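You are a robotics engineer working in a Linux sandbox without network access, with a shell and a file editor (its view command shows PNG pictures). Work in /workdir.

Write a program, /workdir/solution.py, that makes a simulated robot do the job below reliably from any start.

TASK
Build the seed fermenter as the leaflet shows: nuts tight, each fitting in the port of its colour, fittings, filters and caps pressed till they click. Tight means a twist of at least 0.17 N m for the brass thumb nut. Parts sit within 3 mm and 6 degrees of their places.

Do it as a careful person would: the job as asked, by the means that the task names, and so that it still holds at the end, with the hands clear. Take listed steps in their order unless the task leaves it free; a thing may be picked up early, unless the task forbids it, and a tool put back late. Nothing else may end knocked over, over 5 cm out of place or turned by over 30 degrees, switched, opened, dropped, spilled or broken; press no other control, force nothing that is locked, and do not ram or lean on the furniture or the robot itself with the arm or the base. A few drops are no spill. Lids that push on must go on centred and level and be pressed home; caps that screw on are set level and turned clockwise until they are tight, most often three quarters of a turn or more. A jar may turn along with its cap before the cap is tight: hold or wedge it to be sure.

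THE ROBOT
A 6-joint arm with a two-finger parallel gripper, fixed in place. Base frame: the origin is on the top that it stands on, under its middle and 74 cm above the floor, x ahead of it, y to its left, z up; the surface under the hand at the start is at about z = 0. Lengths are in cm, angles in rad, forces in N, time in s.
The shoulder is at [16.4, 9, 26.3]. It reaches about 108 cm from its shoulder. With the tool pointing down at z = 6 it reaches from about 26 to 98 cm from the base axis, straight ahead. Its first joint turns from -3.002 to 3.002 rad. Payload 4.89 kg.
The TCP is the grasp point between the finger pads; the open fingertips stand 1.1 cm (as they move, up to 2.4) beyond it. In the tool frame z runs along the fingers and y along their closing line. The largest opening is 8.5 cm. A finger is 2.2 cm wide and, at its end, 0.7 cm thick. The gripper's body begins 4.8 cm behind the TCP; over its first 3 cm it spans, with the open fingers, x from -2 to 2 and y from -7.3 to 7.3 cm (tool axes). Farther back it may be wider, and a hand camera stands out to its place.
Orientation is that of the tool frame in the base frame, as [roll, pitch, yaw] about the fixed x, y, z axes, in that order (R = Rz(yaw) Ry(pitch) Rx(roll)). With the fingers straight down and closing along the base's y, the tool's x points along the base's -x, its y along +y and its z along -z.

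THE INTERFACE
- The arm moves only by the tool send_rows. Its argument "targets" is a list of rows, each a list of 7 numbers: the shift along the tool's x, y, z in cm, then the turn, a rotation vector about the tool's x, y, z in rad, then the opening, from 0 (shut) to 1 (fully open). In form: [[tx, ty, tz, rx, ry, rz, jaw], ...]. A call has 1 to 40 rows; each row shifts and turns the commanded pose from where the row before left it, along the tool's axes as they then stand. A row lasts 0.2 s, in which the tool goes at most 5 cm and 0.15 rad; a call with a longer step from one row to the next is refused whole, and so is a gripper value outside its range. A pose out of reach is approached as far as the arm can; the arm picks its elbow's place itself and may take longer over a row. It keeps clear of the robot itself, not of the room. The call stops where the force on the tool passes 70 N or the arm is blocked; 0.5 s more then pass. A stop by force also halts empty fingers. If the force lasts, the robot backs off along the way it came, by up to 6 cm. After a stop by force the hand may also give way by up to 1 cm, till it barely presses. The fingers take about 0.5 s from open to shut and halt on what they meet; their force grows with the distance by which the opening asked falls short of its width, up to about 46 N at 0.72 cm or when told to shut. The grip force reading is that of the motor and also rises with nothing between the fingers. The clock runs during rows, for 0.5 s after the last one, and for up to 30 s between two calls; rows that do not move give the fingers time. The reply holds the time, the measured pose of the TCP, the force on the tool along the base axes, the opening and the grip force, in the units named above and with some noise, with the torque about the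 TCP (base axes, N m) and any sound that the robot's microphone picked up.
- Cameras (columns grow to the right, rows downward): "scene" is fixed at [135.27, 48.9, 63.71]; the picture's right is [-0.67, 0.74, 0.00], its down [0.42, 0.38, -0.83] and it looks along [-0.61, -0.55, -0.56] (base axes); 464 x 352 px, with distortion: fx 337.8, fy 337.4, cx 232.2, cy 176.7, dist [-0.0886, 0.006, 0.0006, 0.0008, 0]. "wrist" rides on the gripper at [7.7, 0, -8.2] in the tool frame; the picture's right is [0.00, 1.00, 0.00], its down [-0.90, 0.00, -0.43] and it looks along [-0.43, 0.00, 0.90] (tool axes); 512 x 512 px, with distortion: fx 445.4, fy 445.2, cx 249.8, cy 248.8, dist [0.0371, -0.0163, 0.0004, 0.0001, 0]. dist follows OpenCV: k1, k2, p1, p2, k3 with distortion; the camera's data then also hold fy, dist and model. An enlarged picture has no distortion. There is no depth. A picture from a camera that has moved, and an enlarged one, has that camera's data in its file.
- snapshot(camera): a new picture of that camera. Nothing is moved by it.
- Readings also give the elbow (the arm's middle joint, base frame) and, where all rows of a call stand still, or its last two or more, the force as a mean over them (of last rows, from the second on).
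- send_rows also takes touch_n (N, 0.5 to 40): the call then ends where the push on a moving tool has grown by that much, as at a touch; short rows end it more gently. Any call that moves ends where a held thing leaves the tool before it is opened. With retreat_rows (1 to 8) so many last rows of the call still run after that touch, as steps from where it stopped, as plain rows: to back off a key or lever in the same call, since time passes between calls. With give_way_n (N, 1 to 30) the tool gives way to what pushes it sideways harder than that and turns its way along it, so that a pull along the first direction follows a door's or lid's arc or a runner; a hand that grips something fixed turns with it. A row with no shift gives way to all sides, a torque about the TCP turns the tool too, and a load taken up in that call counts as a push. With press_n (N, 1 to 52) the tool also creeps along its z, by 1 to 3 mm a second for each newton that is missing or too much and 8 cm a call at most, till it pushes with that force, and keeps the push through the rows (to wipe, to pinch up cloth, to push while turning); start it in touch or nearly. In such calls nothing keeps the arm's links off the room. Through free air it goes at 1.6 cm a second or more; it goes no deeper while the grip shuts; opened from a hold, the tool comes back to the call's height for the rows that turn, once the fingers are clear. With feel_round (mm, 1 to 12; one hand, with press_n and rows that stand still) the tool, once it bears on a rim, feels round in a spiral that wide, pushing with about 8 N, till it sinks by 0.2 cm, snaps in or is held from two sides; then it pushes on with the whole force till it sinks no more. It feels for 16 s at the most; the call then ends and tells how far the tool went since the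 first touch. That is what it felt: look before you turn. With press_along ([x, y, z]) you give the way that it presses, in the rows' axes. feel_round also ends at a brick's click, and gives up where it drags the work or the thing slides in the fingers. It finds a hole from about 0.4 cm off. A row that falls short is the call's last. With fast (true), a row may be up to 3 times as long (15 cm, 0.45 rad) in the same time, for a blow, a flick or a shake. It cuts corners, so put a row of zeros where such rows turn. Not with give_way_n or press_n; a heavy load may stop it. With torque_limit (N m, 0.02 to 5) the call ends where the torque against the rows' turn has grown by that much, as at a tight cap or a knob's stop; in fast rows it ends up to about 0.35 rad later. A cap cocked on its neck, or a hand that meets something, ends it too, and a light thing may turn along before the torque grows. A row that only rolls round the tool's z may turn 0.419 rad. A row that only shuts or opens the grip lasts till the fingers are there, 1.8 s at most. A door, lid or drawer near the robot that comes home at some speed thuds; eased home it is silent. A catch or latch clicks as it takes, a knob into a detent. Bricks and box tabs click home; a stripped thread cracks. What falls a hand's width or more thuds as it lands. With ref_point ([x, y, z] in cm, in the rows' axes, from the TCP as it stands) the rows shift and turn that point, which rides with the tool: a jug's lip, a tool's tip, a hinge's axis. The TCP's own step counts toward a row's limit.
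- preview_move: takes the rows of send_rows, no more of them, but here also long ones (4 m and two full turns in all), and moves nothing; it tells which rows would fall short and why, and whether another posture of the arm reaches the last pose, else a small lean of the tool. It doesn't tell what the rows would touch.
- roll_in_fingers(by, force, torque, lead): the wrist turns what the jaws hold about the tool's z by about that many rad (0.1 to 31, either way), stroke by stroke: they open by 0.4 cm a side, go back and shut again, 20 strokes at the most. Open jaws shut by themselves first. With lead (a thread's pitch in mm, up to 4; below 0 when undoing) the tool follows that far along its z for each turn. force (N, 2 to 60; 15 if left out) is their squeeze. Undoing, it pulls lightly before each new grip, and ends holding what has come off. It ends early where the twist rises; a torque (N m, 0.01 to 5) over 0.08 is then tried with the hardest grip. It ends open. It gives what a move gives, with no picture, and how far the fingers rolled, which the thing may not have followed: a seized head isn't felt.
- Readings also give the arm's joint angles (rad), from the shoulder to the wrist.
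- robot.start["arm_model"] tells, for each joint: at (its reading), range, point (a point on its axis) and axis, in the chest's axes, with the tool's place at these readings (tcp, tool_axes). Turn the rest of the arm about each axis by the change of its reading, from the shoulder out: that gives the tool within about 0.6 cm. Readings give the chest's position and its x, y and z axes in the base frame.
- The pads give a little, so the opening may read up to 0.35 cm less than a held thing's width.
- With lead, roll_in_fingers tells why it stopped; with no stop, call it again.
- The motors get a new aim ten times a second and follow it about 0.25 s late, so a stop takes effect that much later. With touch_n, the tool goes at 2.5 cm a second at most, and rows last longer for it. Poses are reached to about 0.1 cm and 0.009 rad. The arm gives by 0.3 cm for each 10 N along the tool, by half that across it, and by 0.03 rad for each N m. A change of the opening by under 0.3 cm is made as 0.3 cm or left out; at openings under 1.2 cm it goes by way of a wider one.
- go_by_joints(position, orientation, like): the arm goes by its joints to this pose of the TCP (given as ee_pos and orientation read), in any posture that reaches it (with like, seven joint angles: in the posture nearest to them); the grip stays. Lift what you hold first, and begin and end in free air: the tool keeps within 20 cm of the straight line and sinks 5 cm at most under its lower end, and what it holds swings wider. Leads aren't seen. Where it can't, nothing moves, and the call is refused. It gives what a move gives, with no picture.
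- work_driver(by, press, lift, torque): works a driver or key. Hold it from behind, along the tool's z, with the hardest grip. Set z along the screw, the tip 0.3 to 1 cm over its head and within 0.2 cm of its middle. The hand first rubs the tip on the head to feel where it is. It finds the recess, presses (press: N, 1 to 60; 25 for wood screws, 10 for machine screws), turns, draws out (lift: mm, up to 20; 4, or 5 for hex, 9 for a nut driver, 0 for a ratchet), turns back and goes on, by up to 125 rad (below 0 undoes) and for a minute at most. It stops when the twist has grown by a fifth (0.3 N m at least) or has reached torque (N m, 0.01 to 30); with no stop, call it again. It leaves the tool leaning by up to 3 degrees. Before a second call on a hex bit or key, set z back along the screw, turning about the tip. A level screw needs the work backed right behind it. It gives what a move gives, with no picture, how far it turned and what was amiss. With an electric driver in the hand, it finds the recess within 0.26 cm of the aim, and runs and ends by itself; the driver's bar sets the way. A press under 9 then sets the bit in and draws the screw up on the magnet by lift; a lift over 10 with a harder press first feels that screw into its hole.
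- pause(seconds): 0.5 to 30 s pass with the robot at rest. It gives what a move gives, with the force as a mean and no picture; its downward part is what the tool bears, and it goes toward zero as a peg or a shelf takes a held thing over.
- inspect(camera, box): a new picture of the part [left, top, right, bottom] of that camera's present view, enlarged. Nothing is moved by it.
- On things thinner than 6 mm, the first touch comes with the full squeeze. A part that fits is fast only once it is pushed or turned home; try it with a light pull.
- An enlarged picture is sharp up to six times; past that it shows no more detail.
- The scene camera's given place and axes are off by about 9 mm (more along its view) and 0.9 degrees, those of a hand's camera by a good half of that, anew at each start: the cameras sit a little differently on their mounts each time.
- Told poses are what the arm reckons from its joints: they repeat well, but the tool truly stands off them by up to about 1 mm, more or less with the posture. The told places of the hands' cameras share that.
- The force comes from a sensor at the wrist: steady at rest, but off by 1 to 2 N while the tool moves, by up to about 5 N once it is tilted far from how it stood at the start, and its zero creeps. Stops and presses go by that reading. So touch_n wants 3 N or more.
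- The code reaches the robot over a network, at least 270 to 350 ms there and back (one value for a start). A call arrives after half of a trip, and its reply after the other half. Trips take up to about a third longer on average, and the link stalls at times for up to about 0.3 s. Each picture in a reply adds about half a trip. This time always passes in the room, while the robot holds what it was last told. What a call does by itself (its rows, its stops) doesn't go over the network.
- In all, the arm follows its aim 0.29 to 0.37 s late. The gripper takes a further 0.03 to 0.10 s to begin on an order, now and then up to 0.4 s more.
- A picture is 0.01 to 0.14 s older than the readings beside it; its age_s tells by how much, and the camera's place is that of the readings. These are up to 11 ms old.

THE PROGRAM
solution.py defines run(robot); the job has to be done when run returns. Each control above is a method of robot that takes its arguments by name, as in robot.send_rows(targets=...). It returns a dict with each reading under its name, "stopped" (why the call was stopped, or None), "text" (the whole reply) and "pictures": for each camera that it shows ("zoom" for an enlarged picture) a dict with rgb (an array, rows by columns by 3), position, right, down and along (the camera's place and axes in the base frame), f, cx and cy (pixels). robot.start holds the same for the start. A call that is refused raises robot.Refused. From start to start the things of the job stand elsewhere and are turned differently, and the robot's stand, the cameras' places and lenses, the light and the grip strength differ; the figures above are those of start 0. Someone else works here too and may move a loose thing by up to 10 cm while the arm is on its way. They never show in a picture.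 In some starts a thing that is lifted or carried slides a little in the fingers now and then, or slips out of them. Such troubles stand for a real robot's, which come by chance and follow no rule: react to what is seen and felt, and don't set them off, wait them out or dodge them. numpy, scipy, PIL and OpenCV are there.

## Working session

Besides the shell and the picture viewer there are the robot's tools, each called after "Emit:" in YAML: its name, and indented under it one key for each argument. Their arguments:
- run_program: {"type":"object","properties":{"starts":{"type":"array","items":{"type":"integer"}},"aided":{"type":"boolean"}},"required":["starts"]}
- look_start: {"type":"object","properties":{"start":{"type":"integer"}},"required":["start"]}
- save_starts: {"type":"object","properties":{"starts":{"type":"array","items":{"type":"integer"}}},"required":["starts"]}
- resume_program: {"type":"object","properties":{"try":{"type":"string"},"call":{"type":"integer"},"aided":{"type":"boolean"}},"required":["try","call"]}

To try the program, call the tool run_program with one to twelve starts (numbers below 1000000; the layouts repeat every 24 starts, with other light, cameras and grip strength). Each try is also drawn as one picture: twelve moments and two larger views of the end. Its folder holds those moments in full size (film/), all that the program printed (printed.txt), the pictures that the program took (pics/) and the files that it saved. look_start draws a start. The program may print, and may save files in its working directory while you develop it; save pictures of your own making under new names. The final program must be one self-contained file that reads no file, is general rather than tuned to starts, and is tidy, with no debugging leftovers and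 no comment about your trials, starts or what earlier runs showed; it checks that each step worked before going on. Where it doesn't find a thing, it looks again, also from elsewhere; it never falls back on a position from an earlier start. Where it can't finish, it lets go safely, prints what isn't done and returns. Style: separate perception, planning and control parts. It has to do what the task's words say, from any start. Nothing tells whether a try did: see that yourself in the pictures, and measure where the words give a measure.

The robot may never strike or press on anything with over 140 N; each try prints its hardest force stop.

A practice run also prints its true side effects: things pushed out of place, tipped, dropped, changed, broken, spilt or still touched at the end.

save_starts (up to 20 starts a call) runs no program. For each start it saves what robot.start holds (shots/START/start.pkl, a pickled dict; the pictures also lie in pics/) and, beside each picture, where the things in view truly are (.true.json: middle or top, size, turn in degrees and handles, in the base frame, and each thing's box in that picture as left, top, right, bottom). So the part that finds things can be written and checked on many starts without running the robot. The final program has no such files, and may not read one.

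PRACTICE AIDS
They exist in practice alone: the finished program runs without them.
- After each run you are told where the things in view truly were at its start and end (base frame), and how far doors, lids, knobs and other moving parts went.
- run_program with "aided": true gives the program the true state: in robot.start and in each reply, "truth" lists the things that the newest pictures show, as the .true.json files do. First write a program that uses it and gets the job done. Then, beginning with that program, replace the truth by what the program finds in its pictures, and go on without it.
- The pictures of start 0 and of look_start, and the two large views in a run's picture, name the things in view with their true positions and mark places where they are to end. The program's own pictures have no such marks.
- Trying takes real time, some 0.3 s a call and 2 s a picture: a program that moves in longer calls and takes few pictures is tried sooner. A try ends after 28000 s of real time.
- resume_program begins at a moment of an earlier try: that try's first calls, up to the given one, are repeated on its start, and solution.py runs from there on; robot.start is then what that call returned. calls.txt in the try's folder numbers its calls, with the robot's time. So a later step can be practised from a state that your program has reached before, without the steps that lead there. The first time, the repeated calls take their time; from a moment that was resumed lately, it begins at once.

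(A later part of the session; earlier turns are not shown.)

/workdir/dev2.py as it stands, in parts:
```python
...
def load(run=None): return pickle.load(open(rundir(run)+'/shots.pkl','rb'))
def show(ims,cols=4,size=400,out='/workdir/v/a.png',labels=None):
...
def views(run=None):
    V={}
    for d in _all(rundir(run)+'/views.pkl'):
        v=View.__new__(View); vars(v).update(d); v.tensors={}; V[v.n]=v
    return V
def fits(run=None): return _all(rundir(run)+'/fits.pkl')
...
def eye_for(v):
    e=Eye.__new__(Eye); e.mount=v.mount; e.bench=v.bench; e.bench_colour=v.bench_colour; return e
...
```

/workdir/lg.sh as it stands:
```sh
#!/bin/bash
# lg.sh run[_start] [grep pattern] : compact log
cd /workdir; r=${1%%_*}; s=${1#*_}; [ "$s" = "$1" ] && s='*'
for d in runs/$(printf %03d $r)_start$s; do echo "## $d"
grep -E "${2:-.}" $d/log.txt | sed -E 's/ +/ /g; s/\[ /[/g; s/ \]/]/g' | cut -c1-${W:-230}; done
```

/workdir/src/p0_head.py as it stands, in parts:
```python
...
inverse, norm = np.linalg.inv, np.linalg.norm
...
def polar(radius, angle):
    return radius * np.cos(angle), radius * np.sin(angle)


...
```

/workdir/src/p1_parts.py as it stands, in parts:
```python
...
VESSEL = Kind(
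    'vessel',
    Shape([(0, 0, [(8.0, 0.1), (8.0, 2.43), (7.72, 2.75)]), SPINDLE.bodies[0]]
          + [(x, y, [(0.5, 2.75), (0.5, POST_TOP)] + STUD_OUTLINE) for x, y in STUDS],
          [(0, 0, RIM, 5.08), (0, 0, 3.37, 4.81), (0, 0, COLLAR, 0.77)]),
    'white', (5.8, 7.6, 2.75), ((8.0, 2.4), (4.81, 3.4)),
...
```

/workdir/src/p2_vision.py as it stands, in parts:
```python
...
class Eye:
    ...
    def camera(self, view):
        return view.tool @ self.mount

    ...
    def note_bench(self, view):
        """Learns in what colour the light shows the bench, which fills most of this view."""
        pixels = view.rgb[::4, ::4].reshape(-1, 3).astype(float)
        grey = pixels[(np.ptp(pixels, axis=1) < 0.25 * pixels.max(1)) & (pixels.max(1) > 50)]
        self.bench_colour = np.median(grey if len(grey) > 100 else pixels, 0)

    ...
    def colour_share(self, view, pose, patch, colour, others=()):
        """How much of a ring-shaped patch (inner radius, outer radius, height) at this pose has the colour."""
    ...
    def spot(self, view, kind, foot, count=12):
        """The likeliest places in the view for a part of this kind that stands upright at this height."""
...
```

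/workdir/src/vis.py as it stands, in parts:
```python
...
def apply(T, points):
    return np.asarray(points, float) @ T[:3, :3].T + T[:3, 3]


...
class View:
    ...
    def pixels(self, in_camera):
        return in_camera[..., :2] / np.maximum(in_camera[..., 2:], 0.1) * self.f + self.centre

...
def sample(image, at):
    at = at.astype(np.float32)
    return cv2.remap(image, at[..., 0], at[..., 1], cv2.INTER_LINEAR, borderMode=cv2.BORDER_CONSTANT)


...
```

Emit:
run_program:
  starts: [0,1,2,3,4,5,7,8,9,10,11]
  aided: true

```text
start 0: the program ran to its end; ended at 1419 s after 751 calls; force stops 0; side effects: none; picture: runs/027_start0/film.png
truly, at the start (base frame, cm): fermenter vessel middle [72.0, -1.3, 7.5], turned 172.0 degrees; steel turbine middle [92.5, 2.4, 1.2], turned 173.0 degrees; white spacer sleeve middle [85.9, 1.9, 1.0], turned -148.0 degrees; teal impeller middle [97.8, 8.9, 1.2], turned 157.0 degrees; red seal ring middle [110.8, -2.2, 0.6], turned -161.0 degrees; beige head plate middle [93.1, -10.7, 1.7], turned -179.0 degrees; purple spindle cap middle [97.9, 0.1, 0.7], turned -149.0 degrees; brass thumb nut middle [63.8, 12.2, 0.9], turned -179.0 degrees; brass thumb nut middle [50.7, -6.5, 0.9], turned -173.0 degrees; brass thumb nut middle [41.4, -2.5, 0.9], turned -144.0 degrees; red acidity probe middle [39.3, -18.7, 7.1], turned 169.0 degrees; blue oxygen probe middle [56.6, -22.0, 7.1], turned 169.0 degrees; yellow temperature sensor middle [43.6, -19.5, 7.0], turned 169.0 degrees; green air sparger middle [34.9, -17.9, 7.5], turned 169.0 degrees; orange sample pipe middle [52.2, -21.2, 7.0], turned 169.0 degrees; black blanking bung middle [60.9, -22.8, 9.8], turned 169.0 degrees
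truly, at the end (base frame, cm): fermenter vessel middle [72.0, -1.4, 7.5], turned 172.0 degrees; steel turbine middle [72.0, -1.4, 5.2], turned -179.0 degrees; white spacer sleeve middle [72.0, -1.4, 7.4], turned -155.0 degrees; red seal ring middle [72.0, -1.5, 12.2], turned -171.0 degrees; beige head plate middle [71.8, -2.5, 14.5], turned 172.0 degrees; brass thumb nut middle [71.0, -7.9, 14.8], turned 134.0 degrees; brass thumb nut middle [78.3, 0.5, 14.9], turned -146.0 degrees; brass thumb nut middle [66.5, 2.2, 14.8], turned 66.0 degrees; red acidity probe middle [73.3, -4.7, 11.9], turned -134.0 degrees; blue oxygen probe middle [69.8, -4.2, 11.9], turned -176.0 degrees; yellow temperature sensor middle [75.4, -2.0, 11.8], turned -158.0 degrees; green air sparger middle [68.5, -1.0, 12.3], turned -145.0 degrees; orange sample pipe middle [74.1, 1.3, 11.8], turned -164.0 degrees; black blanking bung middle [70.7, 1.8, 14.5], turned -164.0 degrees; green inlet filter middle [68.5, -1.0, 19.6], turned -167.0 degrees; orange sample cap middle [74.1, 1.3, 17.9], turned -111.0 degrees
The fermenter is built.

start 1: the program ran to its end; ended at 1249 s after 688 calls; force stops 0; side effects: none; picture: runs/027_start1/film.png
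truly, at the start (base frame, cm): fermenter vessel middle [71.1, -7.6, 7.5], turned -177.0 degrees; steel turbine middle [86.0, 15.1, 1.2], turned 167.0 degrees; white spacer sleeve middle [80.6, 12.7, 1.0], turned -179.0 degrees; teal impeller middle [97.1, 6.4, 1.2], turned -172.0 degrees; red seal ring middle [109.9, -0.2, 0.6], turned 178.0 degrees; beige head plate middle [91.4, -8.1, 1.7], turned -155.0 degrees; purple spindle cap middle [103.3, 8.6, 0.7], turned -175.0 degrees; brass thumb nut middle [52.8, -2.3, 0.9], turned 152.0 degrees; brass thumb nut middle [53.4, -8.5, 0.9], turned 161.0 degrees; brass thumb nut middle [46.8, 5.5, 0.9], turned -179.0 degrees; red acidity probe middle [34.7, -19.5, 7.1], turned 180.0 degrees; blue oxygen probe middle [52.3, -19.5, 7.1], turned 180.0 degrees; yellow temperature sensor middle [39.1, -19.5, 7.0], turned 180.0 degrees; green air sparger middle [30.3, -19.5, 7.5], turned 180.0 degrees; orange sample pipe middle [47.9, -19.5, 7.0], turned 180.0 degrees; black blanking bung middle [56.7, -19.5, 9.8], turned 180.0 degrees
truly, at the end (base frame, cm): fermenter vessel middle [71.1, -7.7, 7.5], turned -177.0 degrees; steel turbine middle [71.1, -7.6, 5.2], turned 128.0 degrees; beige head plate middle [71.2, -8.6, 14.5], turned -177.0 degrees; brass thumb nut middle [76.9, -4.5, 14.8], turned 143.0 degrees; brass thumb nut middle [71.4, -14.2, 14.8], turned 152.0 degrees; brass thumb nut middle [64.9, -5.2, 14.8], turned 114.0 degrees; red acidity probe middle [73.1, -10.6, 11.9], turned -122.0 degrees; blue oxygen probe middle [69.6, -10.8, 11.9], turned -167.0 degrees; yellow temperature sensor middle [74.6, -7.4, 11.8], turned -139.0 degrees; green air sparger middle [67.6, -7.8, 12.3], turned -136.0 degrees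; orange sample pipe middle [72.7, -4.5, 11.8], turned -157.0 degrees; black blanking bung middle [69.2, -4.7, 14.6], turned -161.0 degrees; green inlet filter middle [67.6, -7.8, 19.6], turned -170.0 degrees; orange sample cap middle [72.7, -4.5, 17.9], turned -143.0 degrees; finned condenser middle [71.1, -7.6, 18.2], turned -152.0 degrees; white exhaust filter middle [71.1, -7.6, 22.4], turned -155.0 degrees
The fermenter is built.

start 2: the program ran to its end; ended at 674 s after 276 calls; force stops 0; side effects: none; picture: runs/027_start2/film.png
truly, at the start (base frame, cm): fermenter vessel middle [71.3, -0.2, 7.5], turned 165.0 degrees; steel turbine middle [73.1, 13.9, 1.2], turned 143.0 degrees; white spacer sleeve middle [92.0, 2.3, 1.0], turned 171.0 degrees; teal impeller middle [97.0, 4.4, 1.2], turned -164.0 degrees; red seal ring middle [109.4, -2.3, 0.6], turned 147.0 degrees; beige head plate middle [91.7, -9.2, 1.7], turned 168.0 degrees; purple spindle cap middle [101.1, 15.5, 0.7], turned 155.0 degrees; brass thumb nut middle [56.9, 2.9, 0.9], turned -155.0 degrees; brass thumb nut middle [52.1, -0.5, 0.9], turned 172.0 degrees; red acidity probe middle [39.4, -23.8, 7.1], turned -160.0 degrees; blue oxygen probe middle [56.0, -17.7, 7.1], turned -160.0 degrees; yellow temperature sensor middle [43.6, -22.3, 7.0], turned -160.0 degrees; green air sparger middle [35.3, -25.3, 7.5], turned -160.0 degrees; orange sample pipe middle [51.8, -19.3, 7.0], turned -160.0 degrees; black blanking bung middle [60.1, -16.2, 9.8], turned -160.0 degrees; green inlet filter middle [62.0, 13.9, 1.5], turned -156.0 degrees
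truly, at the end (base frame, cm): fermenter vessel middle [71.3, -0.2, 7.5], turned 165.0 degrees; steel turbine middle [73.1, 13.9, 1.2], turned 143.0 degrees; white spacer sleeve middle [92.0, 2.3, 1.0], turned 171.0 degrees; teal impeller middle [97.0, 4.4, 1.2], turned -164.0 degrees; red seal ring middle [109.4, -2.4, 0.6], turned 147.0 degrees; beige head plate middle [91.7, -9.2, 1.7], turned 168.0 degrees; purple spindle cap middle [113.8, 3.6, 0.7], turned -93.0 degrees; brass thumb nut middle [56.9, 2.9, 0.9], turned -155.0 degrees; brass thumb nut middle [52.1, -0.5, 0.9], turned 172.0 degrees; red acidity probe middle [39.5, -23.8, 7.1], turned -160.0 degrees; blue oxygen probe middle [56.0, -17.7, 7.1], turned -160.0 degrees; yellow temperature sensor middle [43.6, -22.3, 7.0], turned -160.0 degrees; green air sparger middle [35.3, -25.4, 7.5], turned 12.0 degrees; orange sample pipe middle [51.8, -19.3, 7.0], turned -160.0 degrees; orange sample cap middle [55.8, 11.1, 0.9], turned -179.0 degrees; finned condenser middle [47.7, -20.8, 11.2], turned -160.0 degrees

start 3: the program ran to its end; ended at 2232 s after 885 calls; force stops 0; side effects: ws impeller on the floor; picture: runs/027_start3/film.png
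truly, at the start (base frame, cm): fermenter vessel middle [73.3, -3.6, 7.5], turned 169.0 degrees; steel turbine middle [73.3, 14.3, 1.2], turned -166.0 degrees; white spacer sleeve middle [92.5, 13.8, 1.0], turned -168.0 degrees; teal impeller middle [86.7, 15.7, 1.2], turned -169.0 degrees; red seal ring middle [111.0, 2.5, 0.6], turned 171.0 degrees; beige head plate middle [94.5, -3.5, 1.7], turned 173.0 degrees; purple spindle cap middle [98.0, 13.5, 0.7], turned -170.0 degrees; brass thumb nut middle [61.0, 0.3, 0.9], turned -175.0 degrees; brass thumb nut middle [51.2, 5.4, 0.9], turned 166.0 degrees; brass thumb nut middle [45.5, 2.0, 0.9], turned 157.0 degrees; red acidity probe middle [31.0, -10.8, 7.1], turned -168.0 degrees; blue oxygen probe middle [48.2, -7.2, 7.1], turned -168.0 degrees; yellow temperature sensor middle [35.3, -9.9, 7.0], turned -168.0 degrees; green air sparger middle [26.7, -11.7, 7.5], turned -168.0 degrees; orange sample pipe middle [43.9, -8.1, 7.0], turned -168.0 degrees; black blanking bung middle [52.5, -6.3, 9.8], turned -168.0 degrees
truly, at the end (base frame, cm): fermenter vessel middle [73.3, -3.6, 7.5], turned 169.0 degrees; steel turbine middle [92.1, 16.9, 1.2], turned -32.0 degrees; white spacer sleeve middle [87.1, 10.3, 1.0], turned -168.0 degrees; teal impeller middle [91.3, 35.6, -72.5], turned 33.0 degrees; red seal ring middle [111.0, 2.5, 0.6], turned 171.0 degrees; beige head plate middle [94.5, -3.5, 1.7], turned 173.0 degrees; purple spindle cap middle [83.9, 5.3, 0.7], turned -51.0 degrees; brass thumb nut middle [61.0, 0.3, 0.9], turned -175.0 degrees; brass thumb nut middle [51.2, 5.4, 0.9], turned 166.0 degrees; red acidity probe middle [31.0, -10.8, 7.1], turned -168.0 degrees; blue oxygen probe middle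 [48.2, -7.2, 7.1], turned -168.0 degrees; yellow temperature sensor middle [78.3, 14.7, 0.9], turned -179.0 degrees; orange sample pipe middle [43.9, -8.1, 7.0], turned -168.0 degrees; black blanking bung middle [52.5, -6.3, 9.8], turned -168.0 degrees; green inlet filter middle [62.3, 13.0, 1.5], turned -148.0 degrees; orange sample cap middle [51.4, 11.7, 0.9], turned -151.0 degrees

start 4: the program ran to its end; ended at 600 s after 343 calls; force stops 0; side effects: none; picture: runs/027_start4/film.png
truly, at the start (base frame, cm): fermenter vessel middle [70.9, -2.2, 7.5], turned -179.0 degrees; steel turbine middle [84.3, 10.2, 1.2], turned -168.0 degrees; white spacer sleeve middle [90.3, 15.3, 1.0], turned -159.0 degrees; teal impeller middle [100.3, 12.8, 1.2], turned -176.0 degrees; red seal ring middle [110.2, -5.3, 0.6], turned -159.0 degrees; beige head plate middle [90.9, -7.6, 1.7], turned -171.0 degrees; purple spindle cap middle [108.7, 5.4, 0.7], turned -164.0 degrees; brass thumb nut middle [59.0, 1.2, 0.9], turned -168.0 degrees; brass thumb nut middle [62.4, 13.0, 0.9], turned 174.0 degrees; brass thumb nut middle [50.1, 2.8, 0.9], turned 167.0 degrees; red acidity probe middle [34.5, -11.1, 7.1], turned -172.0 degrees; blue oxygen probe middle [51.9, -8.5, 7.1], turned -172.0 degrees; yellow temperature sensor middle [38.8, -10.4, 7.0], turned -172.0 degrees; green air sparger middle [30.1, -11.7, 7.5], turned -172.0 degrees; orange sample pipe middle [47.6, -9.1, 7.0], turned -172.0 degrees; black blanking bung middle [56.3, -7.9, 9.8], turned -172.0 degrees
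truly, at the end (base frame, cm): 
Stopped, as the thumb nut cannot be reached. Not done: thumb nut, blanking bung, acidity probe, oxygen probe, temperature sensor, air sparger, sample pipe, condenser, sample cap, inlet filter, exhaust filter.

start 5: the program ran to its end; ended at 813 s after 275 calls; force stops 0; side effects: none; picture: runs/027_start5/film.png
truly, at the start (base frame, cm): fermenter vessel middle [70.2, -5.3, 7.5], turned 172.0 degrees; steel turbine middle [78.8, 14.9, 1.2], turned 152.0 degrees; white spacer sleeve middle [82.4, 6.9, 1.0], turned 153.0 degrees; teal impeller middle [93.6, 5.1, 1.2], turned 160.0 degrees; red seal ring middle [106.6, -5.6, 0.6], turned 160.0 degrees; beige head plate middle [89.4, -7.6, 1.7], turned 179.0 degrees; purple spindle cap middle [103.7, 8.2, 0.7], turned 177.0 degrees; brass thumb nut middle [64.1, 13.9, 0.9], turned -174.0 degrees; brass thumb nut middle [63.5, 6.8, 0.9], turned 178.0 degrees; brass thumb nut middle [56.9, 15.5, 0.9], turned -149.0 degrees; red acidity probe middle [33.3, -12.0, 7.1], turned -173.0 degrees; blue oxygen probe middle [50.8, -10.0, 7.1], turned -173.0 degrees; yellow temperature sensor middle [37.7, -11.5, 7.0], turned -173.0 degrees; green air sparger middle [29.0, -12.6, 7.5], turned -173.0 degrees; orange sample pipe middle [46.4, -10.5, 7.0], turned -173.0 degrees; black blanking bung middle [55.2, -9.5, 9.8], turned -173.0 degrees
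truly, at the end (base frame, cm): fermenter vessel middle [70.2, -5.3, 7.5], turned 172.0 degrees; steel turbine middle [78.8, 14.9, 1.2], turned 152.0 degrees; white spacer sleeve middle [82.4, 6.9, 1.0], turned 153.0 degrees; teal impeller middle [90.8, 2.6, 1.2], turned 149.0 degrees; red seal ring middle [106.2, -6.1, 0.6], turned 160.0 degrees; beige head plate middle [89.4, -7.6, 1.7], turned 179.0 degrees; purple spindle cap middle [103.7, 8.2, 0.7], turned 177.0 degrees; brass thumb nut middle [64.1, 13.9, 0.9], turned -174.0 degrees; brass thumb nut middle [63.5, 6.8, 0.9], turned 178.0 degrees; brass thumb nut middle [56.9, 15.5, 0.9], turned -149.0 degrees; red acidity probe middle [33.3, -12.0, 7.1], turned -173.0 degrees; blue oxygen probe middle [50.8, -10.0, 7.1], turned -173.0 degrees; yellow temperature sensor middle [37.7, -11.5, 7.0], turned -173.0 degrees; green air sparger middle [29.0, -12.6, 7.5], turned -173.0 degrees; orange sample pipe middle [46.4, -10.5, 7.0], turned -173.0 degrees; green inlet filter middle [54.5, 8.1, 1.5], turned -156.0 degrees

start 7: the program ran to its end; ended at 1476 s after 751 calls; force stops 0; side effects: none; picture: runs/027_start7/film.png
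truly, at the start (base frame, cm): fermenter vessel middle [69.3, -0.7, 7.5], turned 176.0 degrees; steel turbine middle [82.2, 10.3, 1.2], turned -180.0 degrees; white spacer sleeve middle [80.2, 15.0, 1.0], turned -148.0 degrees; teal impeller middle [97.0, 14.8, 1.2], turned -173.0 degrees; red seal ring middle [108.9, -0.8, 0.6], turned 160.0 degrees; beige head plate middle [92.5, -2.7, 1.7], turned 180.0 degrees; purple spindle cap middle [103.5, 16.6, 0.7], turned 166.0 degrees; brass thumb nut middle [55.8, -5.0, 0.9], turned 162.0 degrees; brass thumb nut middle [64.9, 11.9, 0.9], turned 178.0 degrees; brass thumb nut middle [57.4, 2.1, 0.9], turned 154.0 degrees; red acidity probe middle [36.6, -17.5, 7.1], turned 170.0 degrees; blue oxygen probe middle [53.9, -20.6, 7.1], turned 170.0 degrees; yellow temperature sensor middle [40.9, -18.3, 7.0], turned 170.0 degrees; green air sparger middle [32.2, -16.7, 7.5], turned 170.0 degrees; orange sample pipe middle [49.6, -19.8, 7.0], turned 170.0 degrees; black blanking bung middle [58.2, -21.4, 9.8], turned 170.0 degrees
truly, at the end (base frame, cm): fermenter vessel middle [69.3, -0.8, 7.5], turned 175.0 degrees; steel turbine middle [69.4, -0.9, 5.2], turned 175.0 degrees; beige head plate middle [69.2, -1.9, 14.5], turned 175.0 degrees; brass thumb nut middle [68.8, -7.4, 14.8], turned 129.0 degrees; brass thumb nut middle [63.6, 2.5, 14.8], turned 15.0 degrees; brass thumb nut middle [75.5, 1.4, 14.8], turned 159.0 degrees; red acidity probe middle [70.8, -4.1, 11.9], turned -130.0 degrees; blue oxygen probe middle [67.3, -3.8, 11.9], turned -180.0 degrees; yellow temperature sensor middle [72.8, -1.2, 11.8], turned -155.0 degrees; green air sparger middle [65.8, -0.6, 12.3], turned -165.0 degrees; orange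 sample pipe middle [71.3, 2.0, 11.8], turned -129.0 degrees; black blanking bung middle [67.8, 2.3, 14.5], turned -164.0 degrees; green inlet filter middle [65.8, -0.6, 19.6], turned -168.0 degrees; orange sample cap middle [71.3, 2.0, 17.9], turned -151.0 degrees; finned condenser middle [69.3, -0.9, 18.2], turned -161.0 degrees; white exhaust filter middle [69.3, -0.9, 22.4], turned -164.0 degrees
The fermenter is built.

start 8: the program ran to its end; ended at 1133 s after 522 calls; force stops 0; side effects: none; picture: runs/027_start8/film.png
truly, at the start (base frame, cm): fermenter vessel middle [70.9, 0.7, 7.5], turned -178.0 degrees; steel turbine middle [80.9, 15.4, 1.2], turned -166.0 degrees; white spacer sleeve middle [87.0, 15.8, 1.0], turned -178.0 degrees; teal impeller middle [97.5, 14.8, 1.2], turned 162.0 degrees; red seal ring middle [108.4, -8.8, 0.6], turned -153.0 degrees; beige head plate middle [90.2, -5.1, 1.7], turned -160.0 degrees; purple spindle cap middle [109.5, 11.3, 0.7], turned 162.0 degrees; brass thumb nut middle [58.3, 3.9, 0.9], turned 152.0 degrees; brass thumb nut middle [55.7, 15.3, 0.9], turned -151.0 degrees; brass thumb nut middle [45.4, -1.8, 0.9], turned 175.0 degrees; red acidity probe middle [42.7, -16.8, 7.1], turned 168.0 degrees; blue oxygen probe middle [59.9, -20.5, 7.1], turned 168.0 degrees; yellow temperature sensor middle [47.0, -17.7, 7.0], turned 168.0 degrees; green air sparger middle [38.4, -15.9, 7.5], turned 168.0 degrees; orange sample pipe middle [55.6, -19.6, 7.0], turned 168.0 degrees; black blanking bung middle [64.2, -21.4, 9.8], turned 168.0 degrees
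truly, at the end (base frame, cm): fermenter vessel middle [88.3, 9.3, 7.5], turned 176.0 degrees; steel turbine middle [88.3, 9.3, 5.2], turned 158.0 degrees; white spacer sleeve middle [88.3, 9.3, 7.4], turned 125.0 degrees; beige head plate middle [88.2, 8.2, 14.5], turned 176.0 degrees; brass thumb nut middle [87.9, 2.7, 14.8], turned 91.0 degrees; brass thumb nut middle [82.5, 12.5, 14.8], turned 52.0 degrees; brass thumb nut middle [94.5, 11.7, 14.8], turned -169.0 degrees; red acidity probe middle [42.7, -16.8, 7.1], turned 168.0 degrees; blue oxygen probe middle [59.9, -20.5, 7.1], turned 168.0 degrees; yellow temperature sensor middle [47.0, -17.7, 7.0], turned 168.0 degrees; green air sparger middle [38.4, -15.9, 7.5], turned 168.0 degrees; orange sample pipe middle [55.6, -19.6, 7.0], turned 168.0 degrees; black blanking bung middle [64.2, -21.4, 9.8], turned 168.0 degrees; green inlet filter middle [48.1, 4.2, 1.5], turned -170.0 degrees; finned condenser middle [51.3, -18.7, 11.2], turned 168.0 degrees; white exhaust filter middle [43.7, 10.0, 1.5], turned -162.0 degrees
Stopped, as the thumb nut is not where it was. Not done: thumb nut, blanking bung, acidity probe, oxygen probe, temperature sensor, air sparger, sample pipe, condenser, sample cap, inlet filter, exhaust filter.

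start 9: the program ran to its end; ended at 1327 s after 699 calls; force stops 0; side effects: none; picture: runs/027_start9/film.png
truly, at the start (base frame, cm): fermenter vessel middle [70.6, 0.0, 7.5], turned -173.0 degrees; steel turbine middle [77.3, 16.2, 1.2], turned 176.0 degrees; white spacer sleeve middle [84.0, 14.7, 1.0], turned -161.0 degrees; teal impeller middle [99.9, 12.2, 1.2], turned -155.0 degrees; red seal ring middle [109.9, -0.1, 0.6], turned -166.0 degrees; beige head plate middle [91.0, -5.3, 1.7], turned -167.0 degrees; purple spindle cap middle [106.3, 9.3, 0.7], turned -178.0 degrees; brass thumb nut middle [68.4, 14.4, 0.9], turned 150.0 degrees; brass thumb nut middle [51.2, 1.4, 0.9], turned -179.0 degrees; brass thumb nut middle [55.9, 1.3, 0.9], turned 153.0 degrees; red acidity probe middle [33.2, -8.7, 7.1], turned 161.0 degrees; blue oxygen probe middle [49.9, -14.3, 7.1], turned 161.0 degrees; yellow temperature sensor middle [37.4, -10.1, 7.0], turned 161.0 degrees; green air sparger middle [29.1, -7.3, 7.5], turned 161.0 degrees; orange sample pipe middle [45.7, -12.9, 7.0], turned 161.0 degrees; black blanking bung middle [54.1, -15.7, 9.8], turned 161.0 degrees
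truly, at the end (base frame, cm): fermenter vessel middle [70.6, -0.1, 7.5], turned -173.0 degrees; steel turbine middle [70.6, 0.0, 5.2], turned -175.0 degrees; white spacer sleeve middle [70.6, -0.1, 7.4], turned -174.0 degrees; beige head plate middle [70.7, -1.1, 14.5], turned -174.0 degrees; brass thumb nut middle [71.4, -6.6, 14.8], turned 97.0 degrees; brass thumb nut middle [64.3, 2.0, 14.8], turned 1.0 degrees; brass thumb nut middle [76.2, 3.4, 14.9], turned 173.0 degrees; red acidity probe middle [72.7, -2.9, 11.9], turned -122.0 degrees; blue oxygen probe middle [69.2, -3.3, 11.9], turned 178.0 degrees; yellow temperature sensor middle [74.1, 0.3, 11.8], turned -167.0 degrees; green air sparger middle [67.1, -0.5, 12.3], turned -162.0 degrees; orange sample pipe middle [72.0, 3.1, 11.8], turned -172.0 degrees; black blanking bung middle [68.5, 2.7, 14.5], turned -177.0 degrees; green inlet filter middle [67.1, -0.5, 19.6], turned -177.0 degrees; orange sample cap middle [72.0, 3.1, 17.9], turned -159.0 degrees; finned condenser middle [70.6, -0.1, 18.2], turned -172.0 degrees
The fermenter is built.

start 10: the program ran to its end; ended at 55 s after 28 calls; force stops 0; side effects: none; picture: runs/027_start10/film.png
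truly, at the start (base frame, cm): fermenter vessel middle [70.9, -6.5, 7.5], turned 177.0 degrees; steel turbine middle [84.8, 11.8, 1.2], turned 151.0 degrees; white spacer sleeve middle [95.5, 3.3, 1.0], turned -167.0 degrees; teal impeller middle [97.7, 12.7, 1.2], turned 162.0 degrees; red seal ring middle [109.4, 1.2, 0.6], turned -179.0 degrees; beige head plate middle [91.8, -9.6, 1.7], turned -179.0 degrees; purple spindle cap middle [105.5, 9.3, 0.7], turned 160.0 degrees; brass thumb nut middle [68.4, 5.8, 0.9], turned -155.0 degrees; brass thumb nut middle [51.3, 3.3, 0.9], turned 148.0 degrees; brass thumb nut middle [58.5, -3.6, 0.9], turned -177.0 degrees; red acidity probe middle [34.1, -13.4, 7.1], turned 166.0 degrees; blue oxygen probe middle [51.3, -17.5, 7.1], turned 166.0 degrees; yellow temperature sensor middle [38.4, -14.4, 7.0], turned 166.0 degrees; green air sparger middle [29.9, -12.4, 7.5], turned 166.0 degrees; orange sample pipe middle [47.0, -16.5, 7.0], turned 166.0 degrees; black blanking bung middle [55.5, -18.6, 9.8], turned 166.0 degrees
truly, at the end (base frame, cm): fermenter vessel middle [70.9, -6.5, 7.5], turned 177.0 degrees; steel turbine middle [84.8, 11.8, 1.2], turned 151.0 degrees; white spacer sleeve middle [95.5, 3.3, 1.0], turned -167.0 degrees; teal impeller middle [97.7, 12.7, 1.2], turned 162.0 degrees; red seal ring middle [109.4, 1.2, 0.6], turned -179.0 degrees; beige head plate middle [91.8, -9.6, 1.7], turned -179.0 degrees; purple spindle cap middle [105.5, 9.3, 0.7], turned 160.0 degrees; brass thumb nut middle [68.4, 5.8, 0.9], turned -155.0 degrees; brass thumb nut middle [51.3, 3.3, 0.9], turned 148.0 degrees; brass thumb nut middle [58.5, -3.6, 0.9], turned -177.0 degrees; red acidity probe middle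 [34.1, -13.4, 7.1], turned 166.0 degrees; blue oxygen probe middle [51.3, -17.5, 7.1], turned 166.0 degrees; yellow temperature sensor middle [38.4, -14.4, 7.0], turned 166.0 degrees; green air sparger middle [29.9, -12.4, 7.5], turned 166.0 degrees; orange sample pipe middle [47.0, -16.5, 7.0], turned 166.0 degrees; black blanking bung middle [55.5, -18.6, 9.8], turned 166.0 degrees
Stopped, as not found: vessel. Not done: all parts.

start 11: the program ran to its end; ended at 941 s after 170 calls; force stops 0; side effects: none; picture: runs/027_start11/film.png
truly, at the start (base frame, cm): fermenter vessel middle [71.3, -3.8, 7.5], turned -160.0 degrees; steel turbine middle [85.6, 13.5, 1.2], turned -153.0 degrees; white spacer sleeve middle [93.6, 5.8, 1.0], turned -141.0 degrees; teal impeller middle [100.3, 10.2, 1.2], turned -156.0 degrees; red seal ring middle [111.1, 1.3, 0.6], turned 166.0 degrees; beige head plate middle [94.6, -8.8, 1.7], turned 176.0 degrees; brass thumb nut middle [71.0, 10.8, 0.9], turned -170.0 degrees; brass thumb nut middle [62.4, 10.8, 0.9], turned -179.0 degrees; brass thumb nut middle [55.4, 16.2, 0.9], turned 144.0 degrees; red acidity probe middle [34.5, -13.6, 7.1], turned -168.0 degrees; blue oxygen probe middle [51.8, -10.1, 7.1], turned -168.0 degrees; yellow temperature sensor middle [38.8, -12.7, 7.0], turned -168.0 degrees; green air sparger middle [30.2, -14.5, 7.5], turned -168.0 degrees; orange sample pipe middle [47.5, -11.0, 7.0], turned -168.0 degrees; black blanking bung middle [56.1, -9.2, 9.8], turned -168.0 degrees; green inlet filter middle [53.3, 6.4, 1.5], turned 170.0 degrees
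truly, at the end (base frame, cm): fermenter vessel middle [71.3, -3.8, 7.5], turned -160.0 degrees; steel turbine middle [69.4, -3.4, 4.6], turned 80.0 degrees; white spacer sleeve middle [93.6, 5.8, 1.0], turned -141.0 degrees; teal impeller middle [100.3, 10.2, 1.2], turned -156.0 degrees; red seal ring middle [111.1, 1.3, 0.6], turned 166.0 degrees; beige head plate middle [94.6, -8.8, 1.7], turned 176.0 degrees; brass thumb nut middle [71.0, 10.8, 0.9], turned -170.0 degrees; brass thumb nut middle [62.4, 10.8, 0.9], turned -179.0 degrees; brass thumb nut middle [55.4, 16.2, 0.9], turned 144.0 degrees; red acidity probe middle [34.5, -13.6, 7.1], turned -168.0 degrees; blue oxygen probe middle [51.8, -10.1, 7.1], turned -168.0 degrees; yellow temperature sensor middle [38.8, -12.7, 7.0], turned -168.0 degrees; green air sparger middle [30.2, -14.5, 7.5], turned -168.0 degrees; orange sample pipe middle [47.5, -11.0, 7.0], turned -168.0 degrees; black blanking bung middle [56.1, -9.2, 9.8], turned -168.0 degrees; green inlet filter middle [53.3, 6.4, 1.5], turned 170.0 degrees
Stopped, as the turbine is not found. Not done: turbine, sleeve, impeller, spindle cap, seal ring, head plate, thumb nut, blanking bung, acidity probe, oxygen probe, temperature sensor, air sparger, sample pipe, condenser, sample cap, inlet filter, exhaust filter.
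```

```bash
cd /workdir; W=200 ./lg.sh 27_10 | head -14; W=190 ./lg.sh 27_11 | awk '/CHECKPOINT 0/{f=1} f' | sed -E 's/ T \[[^]]*\]//' | head -30;  for s in 0 1 7 9; do W=120 ./lg.sh 27_$s 'TROUBLE|END'; done
```

```text
## runs/027_start10
[4|6] identify head plate [91.566 -11.197] -> [91.487 -8.603] q 0.86 off 1.0
[21|30] identify vessel [71.014 -5.853] -> [71.11 -5.968] q 0.27 off 0.6
[25|40] !! TROUBLE not found: vessel
[28|43] TRUTH [('fermenter vessel', [70.9, -6.5, 7.5]), ('steel turbine', [84.8, 11.8, 1.2]), ('white spacer sleeve', [95.5, 3.3, 1.0]), ('teal impeller', [97.7, 12.7, 1.2]), ('red seal ring', [109.4,
[28|43] END real 43s
[51|79] == CHECKPOINT 0 thread_on turbine real 79s t 73.3
[51|79] grasp turbine yaw -53 tilt 0 0.6s
[54|84] fit turbine [54] q 0.80 d [0.09 -0.068 -0.053 0. 0. 0.218] at [85.596 13.598 -0.055 0. 0. 27.647]
[56|86] send_rows 3 [0.05 -0.03 1.17] {'touch_n': 6} -> z 4.23 F [0.3, -0.2, 0.3] o 2.68 g 0.1 
[57|87] fit turbine [57] q 0.81 d [-0.024 0.047 0.082 0. 0. -0.015] at [85.572 13.646 0.027 0. 0. 27.632]
[57|87] fit turbine [54, 57] q 0.80 d [0.009 -0.02 -0.025 0. 0. 0.024] at [85.581 13.626 0.002 0. 0. 27.656]
[60|91] in hand turbine q 0.65>0.65 d [0.01 0.02 -0.02 -0.01 0.22 0.3]
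[61|95] send_rows 11 [-6.29 -21.64 -12.] {} -> z 18.73 F [0.8, -0.5, 0.6] o 0.0 g 44.5 stopped in row 11: the held thing left the tool; the commanded pose is 
[61|95] !! TROUBLE the turbine is not where it was
[65|99] gauge turbine None q [0.13 0.11 0.12 0.1 0.06 0.06] 
[67|102] gauge turbine None q [0.06 0.05 0.06 0.04 0.05 0.06] 
[69|106] gauge turbine None q [0.08 0.09 0.07 0.07 0.08 0.12] 
[71|111] gauge turbine None q [0.07 0.08 0.1 0.12 0.07 0.07] 
[71|111] !! TROUBLE the turbine is not where it was
[74|146] attitudes 74 [55.2 -15.8 1.2] [55.3 -13.7 0.6] lean 92 low -1.50 ev -35 31s
[75|187] attitudes 75 [68.3 3.2 4.4] [69.5 1.7 4.3] lean 94 low 2.22 ev 13 33s
[77|231] attitudes 77 [69.3 1.6 5.1] [68.5 2.5 3.9] lean 61 low 1.88 ev 4 34s
[79|277] attitudes 79 [69.4 2.5 4.1] [70. 3.5 4.5] lean 60 low 2.45 ev 13 36s
[79|278] EXAMINE turbine None q 0.27 [('steel turbine', [69.4, -3.4, 4.6], 180)]
[82|311] attitudes 82 [56.6 -15.8 1.2] [55.3 -13.9 0.6] lean 92 low -1.48 ev -23 23s
[83|345] attitudes 83 [67.7 3.5 4.6] [67.6 3.4 4.5] lean 90 low 2.46 ev -8 28s
[86|390] attitudes 86 [57.2 -15.4 1.2] [56.2 -13.7 0.9] lean 66 low -1.20 ev -28 34s
[87|430] attitudes 87 [69.9 4.1 4.6] [71.5 2.3 4.4] lean 90 low 2.32 ev 12 32s
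[89|458] attitudes 89 [71.6 2.2 5.2] [73.9 2.4 5.8] lean 89 low 3.71 ev 19 19s
[91|485] attitudes 91 [73.8 2.5 6.] [72.1 1.7 5.1] lean 62 low 3.07 ev -28 15s
[91|485] EXAMINE turbine None q 0.18 [('steel turbine', [69.4, -3.4, 4.6], 180)]
[94|510] attitudes 94 [60.1 -13.6 1.2] [59.1 -11.6 0.7] lean 93 low -1.37 ev 11 14s
[95|531] attitudes 95 [66.3 -8.7 4.4] [67.4 -7.8 4.5] lean 90 low 2.37 ev 30 14s
[97|562] attitudes 97 [67.3 -7.7 4.9] [67.5 -8.7 4.] lean 54 low 2.00 ev 15 22s
[99|586] attitudes 99 [66.3 -6. 6.] [66.3 -8.1 6.2] lean 65 low 4.09 ev 7 14s
## runs/027_start0
[64|91] !! TROUBLE the turbine is not where it was
[751|3022] END real 3022s
## runs/027_start1
[688|2380] END real 2380s
## runs/027_start7
[58|81] !! TROUBLE the turbine is not where it was
[751|3089] END real 3089s
## runs/027_start9
[699|2878] END real 2878s
```

```bash
cd /workdir && W=200 ./lg.sh 27_4 | awk '/CHECKPOINT 6/{f=1} f' | sed -E 's/ T \[[^]]*\]//; s/ d \[[^]]*\] at/ at/' | grep -v attitudes | head -48; grep -B4 TROUBLE runs/027_start7/log.txt | cut -c1-170
```

```text
[177|307] == CHECKPOINT 6 set_nut thumb nut real 307s t 263.9
[177|308] grasp thumb nut yaw 5 tilt 0 1.1s
[180|312] fit thumb nut [180] q 0.60 at [62.416 13.012 0.036 0. 0. 0.]
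[182|314] send_rows 5 [-0.04 0.06 1.82] {'touch_n': 6} -> z 2.92 F [-0.1, -0.1, 0.4] o 3.6 g 0.1 
[183|315] fit thumb nut [183] q 0.65 at [62.367 12.986 0.119 0. 0. 0.]
[183|315] fit thumb nut [180, 183] q 0.60 at [62.407 13.003 0.058 0. 0. 0.]
[186|320] in hand thumb nut q 0.62>0.62 d [0. -0.01 0.01 -0. 0.74 0.]
[188|326] in hand thumb nut q 0.60>0.60 d [-0. -0. 0.01 -0. 0.18 -0.]
[190|328] fit head plate [190] q 0.87 at [70.974 -2.253 12.858 -0.043 0.069 -179.271]
[190|328] fit head plate [189, 190] q 0.90 at [70.987 -2.244 12.836 0.157 0.155 -179.254]
[192|333] in hand thumb nut q 0.58>0.58 d [-0.01 -0. 0.01 -0. -0. 0.]
[193|338] send_rows 6 [0.01 -0.04 1.02] {'touch_n': 6} -> z 17.55 F [0.2, -1.2, 0.3] o 2.36 g 59.7 
[193|338] lower to 0.55 got 0.55
[196|344] gauge thumb nut 0.49 lean 0.4 q [0.67 0.67 0.68 0.68] [([71.0, -8.8, 15.4], [14.6, 16.3], 0)]
[196|344] == CHECKPOINT 7 set_nut thumb nut real 344s t 289.8
[196|353] grasp thumb nut yaw -65 tilt 10 8.8s
[199|359] fit thumb nut [199] q 0.67 at [59.072 1.247 0.071 0. 0. 0.]
[201|361] send_rows 5 [0.3 0. 1.73] {'touch_n': 6} -> z 3.19 F [0.3, -0.2, 0.7] o 3.6 g 0.1 
[202|362] fit thumb nut [202] q 0.66 at [59.021 1.285 0.13 0. 0. 0.]
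[202|362] fit thumb nut [199, 202] q 0.60 at [59.04 1.268 0.114 0. 0. 0.]
[205|367] in hand thumb nut q 0.60>0.60 d [0.03 0.03 -0.02 -0. 0.79 -0.]
[207|374] in hand thumb nut q 0.57>0.66 d [0.17 -0. -0.17 0. 1.43 -0.]
[209|377] fit head plate [209] q 0.78 at [70.948 -2.254 12.831 0.164 0.087 -179.399]
[209|377] fit head plate [208, 209] q 0.78 at [70.957 -2.247 12.839 0.101 0.009 -179.418]
[211|380] in hand thumb nut q 0.63>0.63 d [0. 0. 0. -0. 0.07 -0.]
[212|384] send_rows 6 [0.23 0. 1.05] {'touch_n': 6} -> z 18.23 F [0.1, 0.2, 0.9] o 2.32 g 59.4 stopped in row 5: the force on the tool changed by as much as was aske 
[212|384] lower to 0.55 got 1.23
[213|388] send_rows 1 [0.06 -0.01 0.24] {} -> z 18.23 F [-1.2, 0.1, 5.3] o 2.32 g 59.8 
[214|393] send_rows 1 [0.04 -0.01 0.25] {} -> z 18.23 F [-2.9, -0.1, 11.9] o 2.32 g 60.0 
[215|397] send_rows 1 [0.02 -0.02 0.25] {} -> z 18.23 F [-1.9, 1.4, 15.6] o 2.32 g 59.6 
[217|408] send_rows 4 [0.14 0. 0.66] {'touch_n': 6} -> z 18.21 F [1.1, 0.3, 0.2] o 2.32 g 59.4 stopped in row 4: the force on the tool changed by as much as was aske 
[217|408] lower to 0.55 got 1.21
[218|432] send_rows 2 [0. 0. 0.] {'press_n': 8, 'feel_round': 3} -> z 17.77 F [-0.01, 1.14, 7.19] o 2.32 g 59.3 stopped in row 2: it sank and bears again, or is held from two side
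[219|437] send_rows 2 [0.04 0. 0.21] {'touch_n': 6} -> z 17.77 F [-1.0, -0.6, 5.1] o 2.32 g 59.8 
[219|437] lower to 0.55 got 0.77
[220|441] send_rows 1 [0.03 0. 0.25] {} -> z 17.77 F [-2.5, -0.4, 9.7] o 2.32 g 59.8 
[221|445] send_rows 1 [0.02 -0.02 0.25] {} -> z 17.77 F [-5.0, 0.0, 16.5] o 2.32 g 59.8 
[222|449] send_rows 1 [-0.04 0.02 -0.43] {} -> z 17.77 F [-1.9, -0.5, 7.6] o 2.32 g 59.1 
[223|454] send_rows 2 [0.04 0. 0.21] {'touch_n': 6} -> z 17.77 F [-3.3, -0.5, 11.9] o 2.32 g 59.5 
[223|454] lower to 0.55 got 0.77
[224|476] send_rows 2 [0. 0. 0.] {'press_n': 8, 'feel_round': 3} -> z 17.76 F [-2.29, -0.25, 8.63] o 2.32 g 59.2 stopped in row 2: it sank and bears again, or is held from two si
[225|481] send_rows 2 [0.04 0. 0.2] {'touch_n': 6} -> z 17.76 F [-6.0, 1.0, 6.1] o 2.32 g 59.6 
[225|481] lower to 0.55 got 0.76
[226|486] send_rows 1 [-0.02 -0.06 0.26] {} -> z 17.76 F [-5.9, -1.0, 10.1] o 2.32 g 59.7 
[227|490] send_rows 1 [-0.03 -0.03 0.26] {} -> z 17.76 F [-4.8, -0.3, 16.0] o 2.32 g 59.7 
[228|494] send_rows 1 [0.04 0.08 -0.44] {} -> z 17.76 F [-5.2, -1.4, 8.0] o 2.32 g 59.1 
[229|499] send_rows 2 [0.04 0. 0.2] {'touch_n': 6} -> z 17.76 F [-6.5, -1.1, 12.2] o 2.32 g 59.9 
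[229|499] lower to 0.55 got 0.76
[52|74]   grasp turbine yaw -45 tilt 0 0.3s
[55|78]     fit turbine [55] q 0.79 d [ 0.021  0.015 -0.052  0.     0.     0.05 ] at [82.314 10.19  -0.042  0.     0.     0.112]
[57|81]     send_rows 3 [ 0.03 -0.02  1.19] {'touch_n': 6} -> z 4.28 F [0.4, 0.1, 0.8] T [-0.01, 0.06, 0.02] o 2.69 g 0.0  
[58|81]     fit turbine [58] q 0.01 d [ 0.036  0.041 -0.005  0.     0.     0.267] at [82.351 10.231 -0.047  0.     0.     0.379]
[58|81] !! TROUBLE the turbine is not where it was
```

```bash
cd /workdir && cat > t8.py <<'EOF'
from dev2 import *
V=views((27,10)); print([(n,v.bench_colour.round().tolist()) for n,v in V.items()][:4])
ns=list(V)
show([V[n] for n in ns[:2]]+[V[21],V[20]],4,400,labels=ns[:2]+[21,20])
EOF
python3 t8.py
```

```text
[(3, [150.0, 150.0, 150.0]), (4, [161.0, 164.0, 150.0]), (6, [161.0, 164.0, 150.0]), (8, [159.0, 163.0, 147.0])]
```

View /workdir/v/a.png

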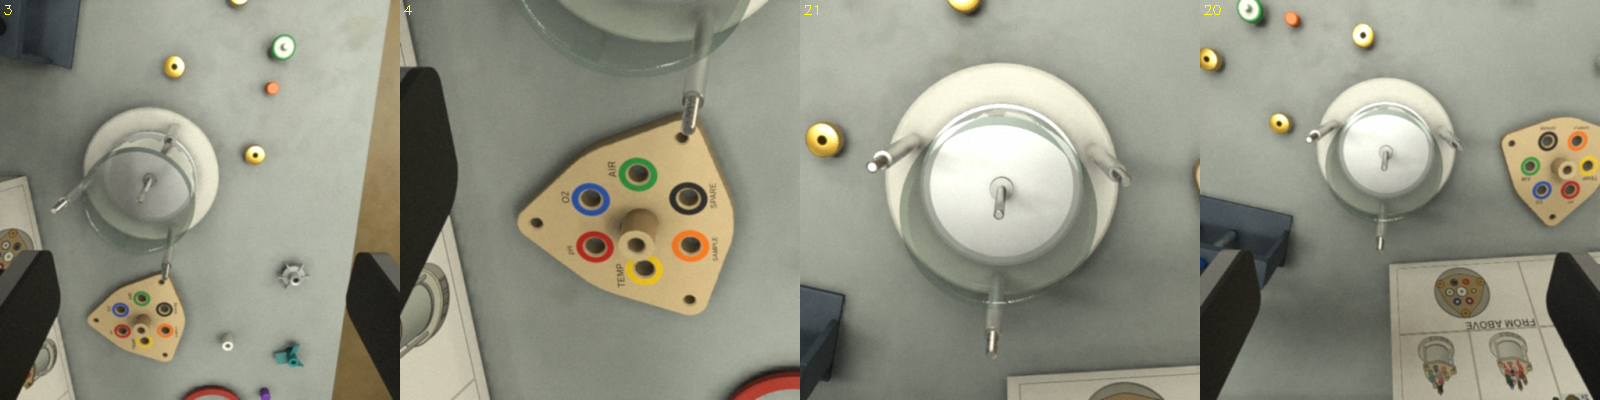

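```bash
cd /workdir && cat > t8.py <<'EOF'
from dev2 import *
for s in (10,0,1,2,3,4,5,7,8,9,11):
    V=views((27,s)); v=V[3]; e=eye_for(v); e.note_bench(v)
    tr=next(t for t in json.load(open(glob.glob(f'shots/{s}/**/*scene*.true.json',recursive=True)[0])) if 'vessel' in t['name']) if 0 else None
    F=[f for f in fits((27,s)) if f['name']=='vessel']; P=F[min(1,len(F)-1)]['pose']
    pts=apply(inverse(e.camera(v))@P,[(*polar(6.7,a),2.75) for a in np.arange(0,6.28,0.2)]); px=sample(v.rgb,v.pixels(pts)[None])[0]/e.bench_colour
    print(s,e.bench_colour,'share %.2f'%e.colour_share(v,P,VESSEL.patch,'white'),np.percentile(px.max(1),[10,50,90]).round(2),[p[:2].round(1) for p in e.spot(v,VESSEL,0)],['%.2f'%f['q'] for f in F[:2]])
EOF
python3 t8.py;  W=200 ./lg.sh 27_4 | awk '/CHECKPOINT 7/{f=1} f' | sed -E 's/ T \[[^]]*\]//; s/ d \[[^]]*\] at/ at/' | grep -vE "attitudes|send_rows" | tail -n +19 | head -24
```

```text
10 [161. 164. 150.] share 0.34 [0.68 0.9  1.43] [] ['0.18', '0.27']
0 [156. 160. 151.] share 0.47 [0.82 1.   1.4 ] [array([72.7, -1.5])] ['0.19', '0.35']
1 [164. 163. 146.] share 0.58 [0.78 1.21 1.34] [array([71.1, -7.4])] ['0.37', '0.63']
2 [146. 158. 150.] share 0.55 [0.86 1.07 1.51] [array([70.5,  0.2])] ['0.36', '0.53']
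3 [188. 184. 167.] share 0.56 [0.85 1.19 1.41] [array([73.1, -3.8])] ['0.31', '0.57']
4 [168. 162. 145.] share 0.61 [0.87 1.27 1.43] [array([71.2, -1.8])] ['0.32', '0.56']
5 [139. 128. 112.] share 0.63 [0.83 1.32 1.45] [array([70.2, -5.2])] ['0.39', '0.47']
7 [172. 172. 155.] share 0.51 [0.87 1.11 1.46] [array([69.1, -0.9])] ['0.27', '0.43']
8 [145. 144. 130.] share 0.52 [0.82 1.11 1.44] [array([71.3,  1.1])] ['0.35', '0.57']
9 [141. 133. 117.] share 0.60 [0.84 1.16 1.47] [array([70.6, -0.4])] ['0.35', '0.61']
11 [159. 157. 138.] share 0.68 [0.87 1.28 1.41] [array([71.9, -3.3])] ['0.38', '0.63']
[235|543] in hand thumb nut q 0.62>0.62 d [0.04 -0. -0.04 -0. 1.73 -0.]
[239|552] grasp thumb nut yaw -65 tilt 10 3.4s
[242|556] fit thumb nut [242] q 0.67 at [59.179 1.013 0.085 0. 0. 0.393]
[245|558] fit thumb nut [245] q 0.67 at [59.145 1.063 0.158 0. 0. 0.393]
[245|558] fit thumb nut [242, 245] q 0.66 at [59.159 1.042 0.139 0. 0. 0.393]
[248|562] in hand thumb nut q 0.58>0.64 d [0.18 0.03 -0.25 -0.01 1.94 0.]
[250|570] in hand thumb nut q 0.62>0.62 d [0. 0. -0. -0. 0.01 0.]
[252|572] fit head plate [252] q 0.75 at [70.891 -2.271 12.828 0.128 0.046 -179.609]
[252|572] fit head plate [251, 252] q 0.80 at [70.91 -2.264 12.845 0.054 0.086 -179.585]
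[254|575] in hand thumb nut q 0.60>0.60 d [0. 0. -0. -0. 0.04 0.]
[255|580] lower to 0.55 got 1.24
[260|602] lower to 0.55 got 1.23
[262|627] lower to 0.55 got 0.78
[266|643] lower to 0.55 got 0.78
[268|671] lower to 0.55 got 0.78
[272|686] lower to 0.55 got 0.78
[274|710] lower to 0.55 got 0.78
[275|714] !! TROUBLE the thumb nut does not go into its place
[278|721] in hand thumb nut q 0.10>0.69 d [0.35 0.01 -0.01 -0. 1.73 0.]
[282|730] grasp thumb nut yaw -64 tilt 10 2.8s
[285|734] fit thumb nut [285] q 0.65 at [59.273 0.788 0.072 0. 0. 0.643]
[288|737] fit thumb nut [288] q 0.67 at [59.246 0.827 0.147 0. 0. 0.643]
[288|737] fit thumb nut [285, 288] q 0.65 at [59.249 0.825 0.141 0. 0. 0.643]
[291|741] in hand thumb nut q 0.60>0.65 d [0.2 -0.02 -0.19 -0.01 1.99 0.]
```

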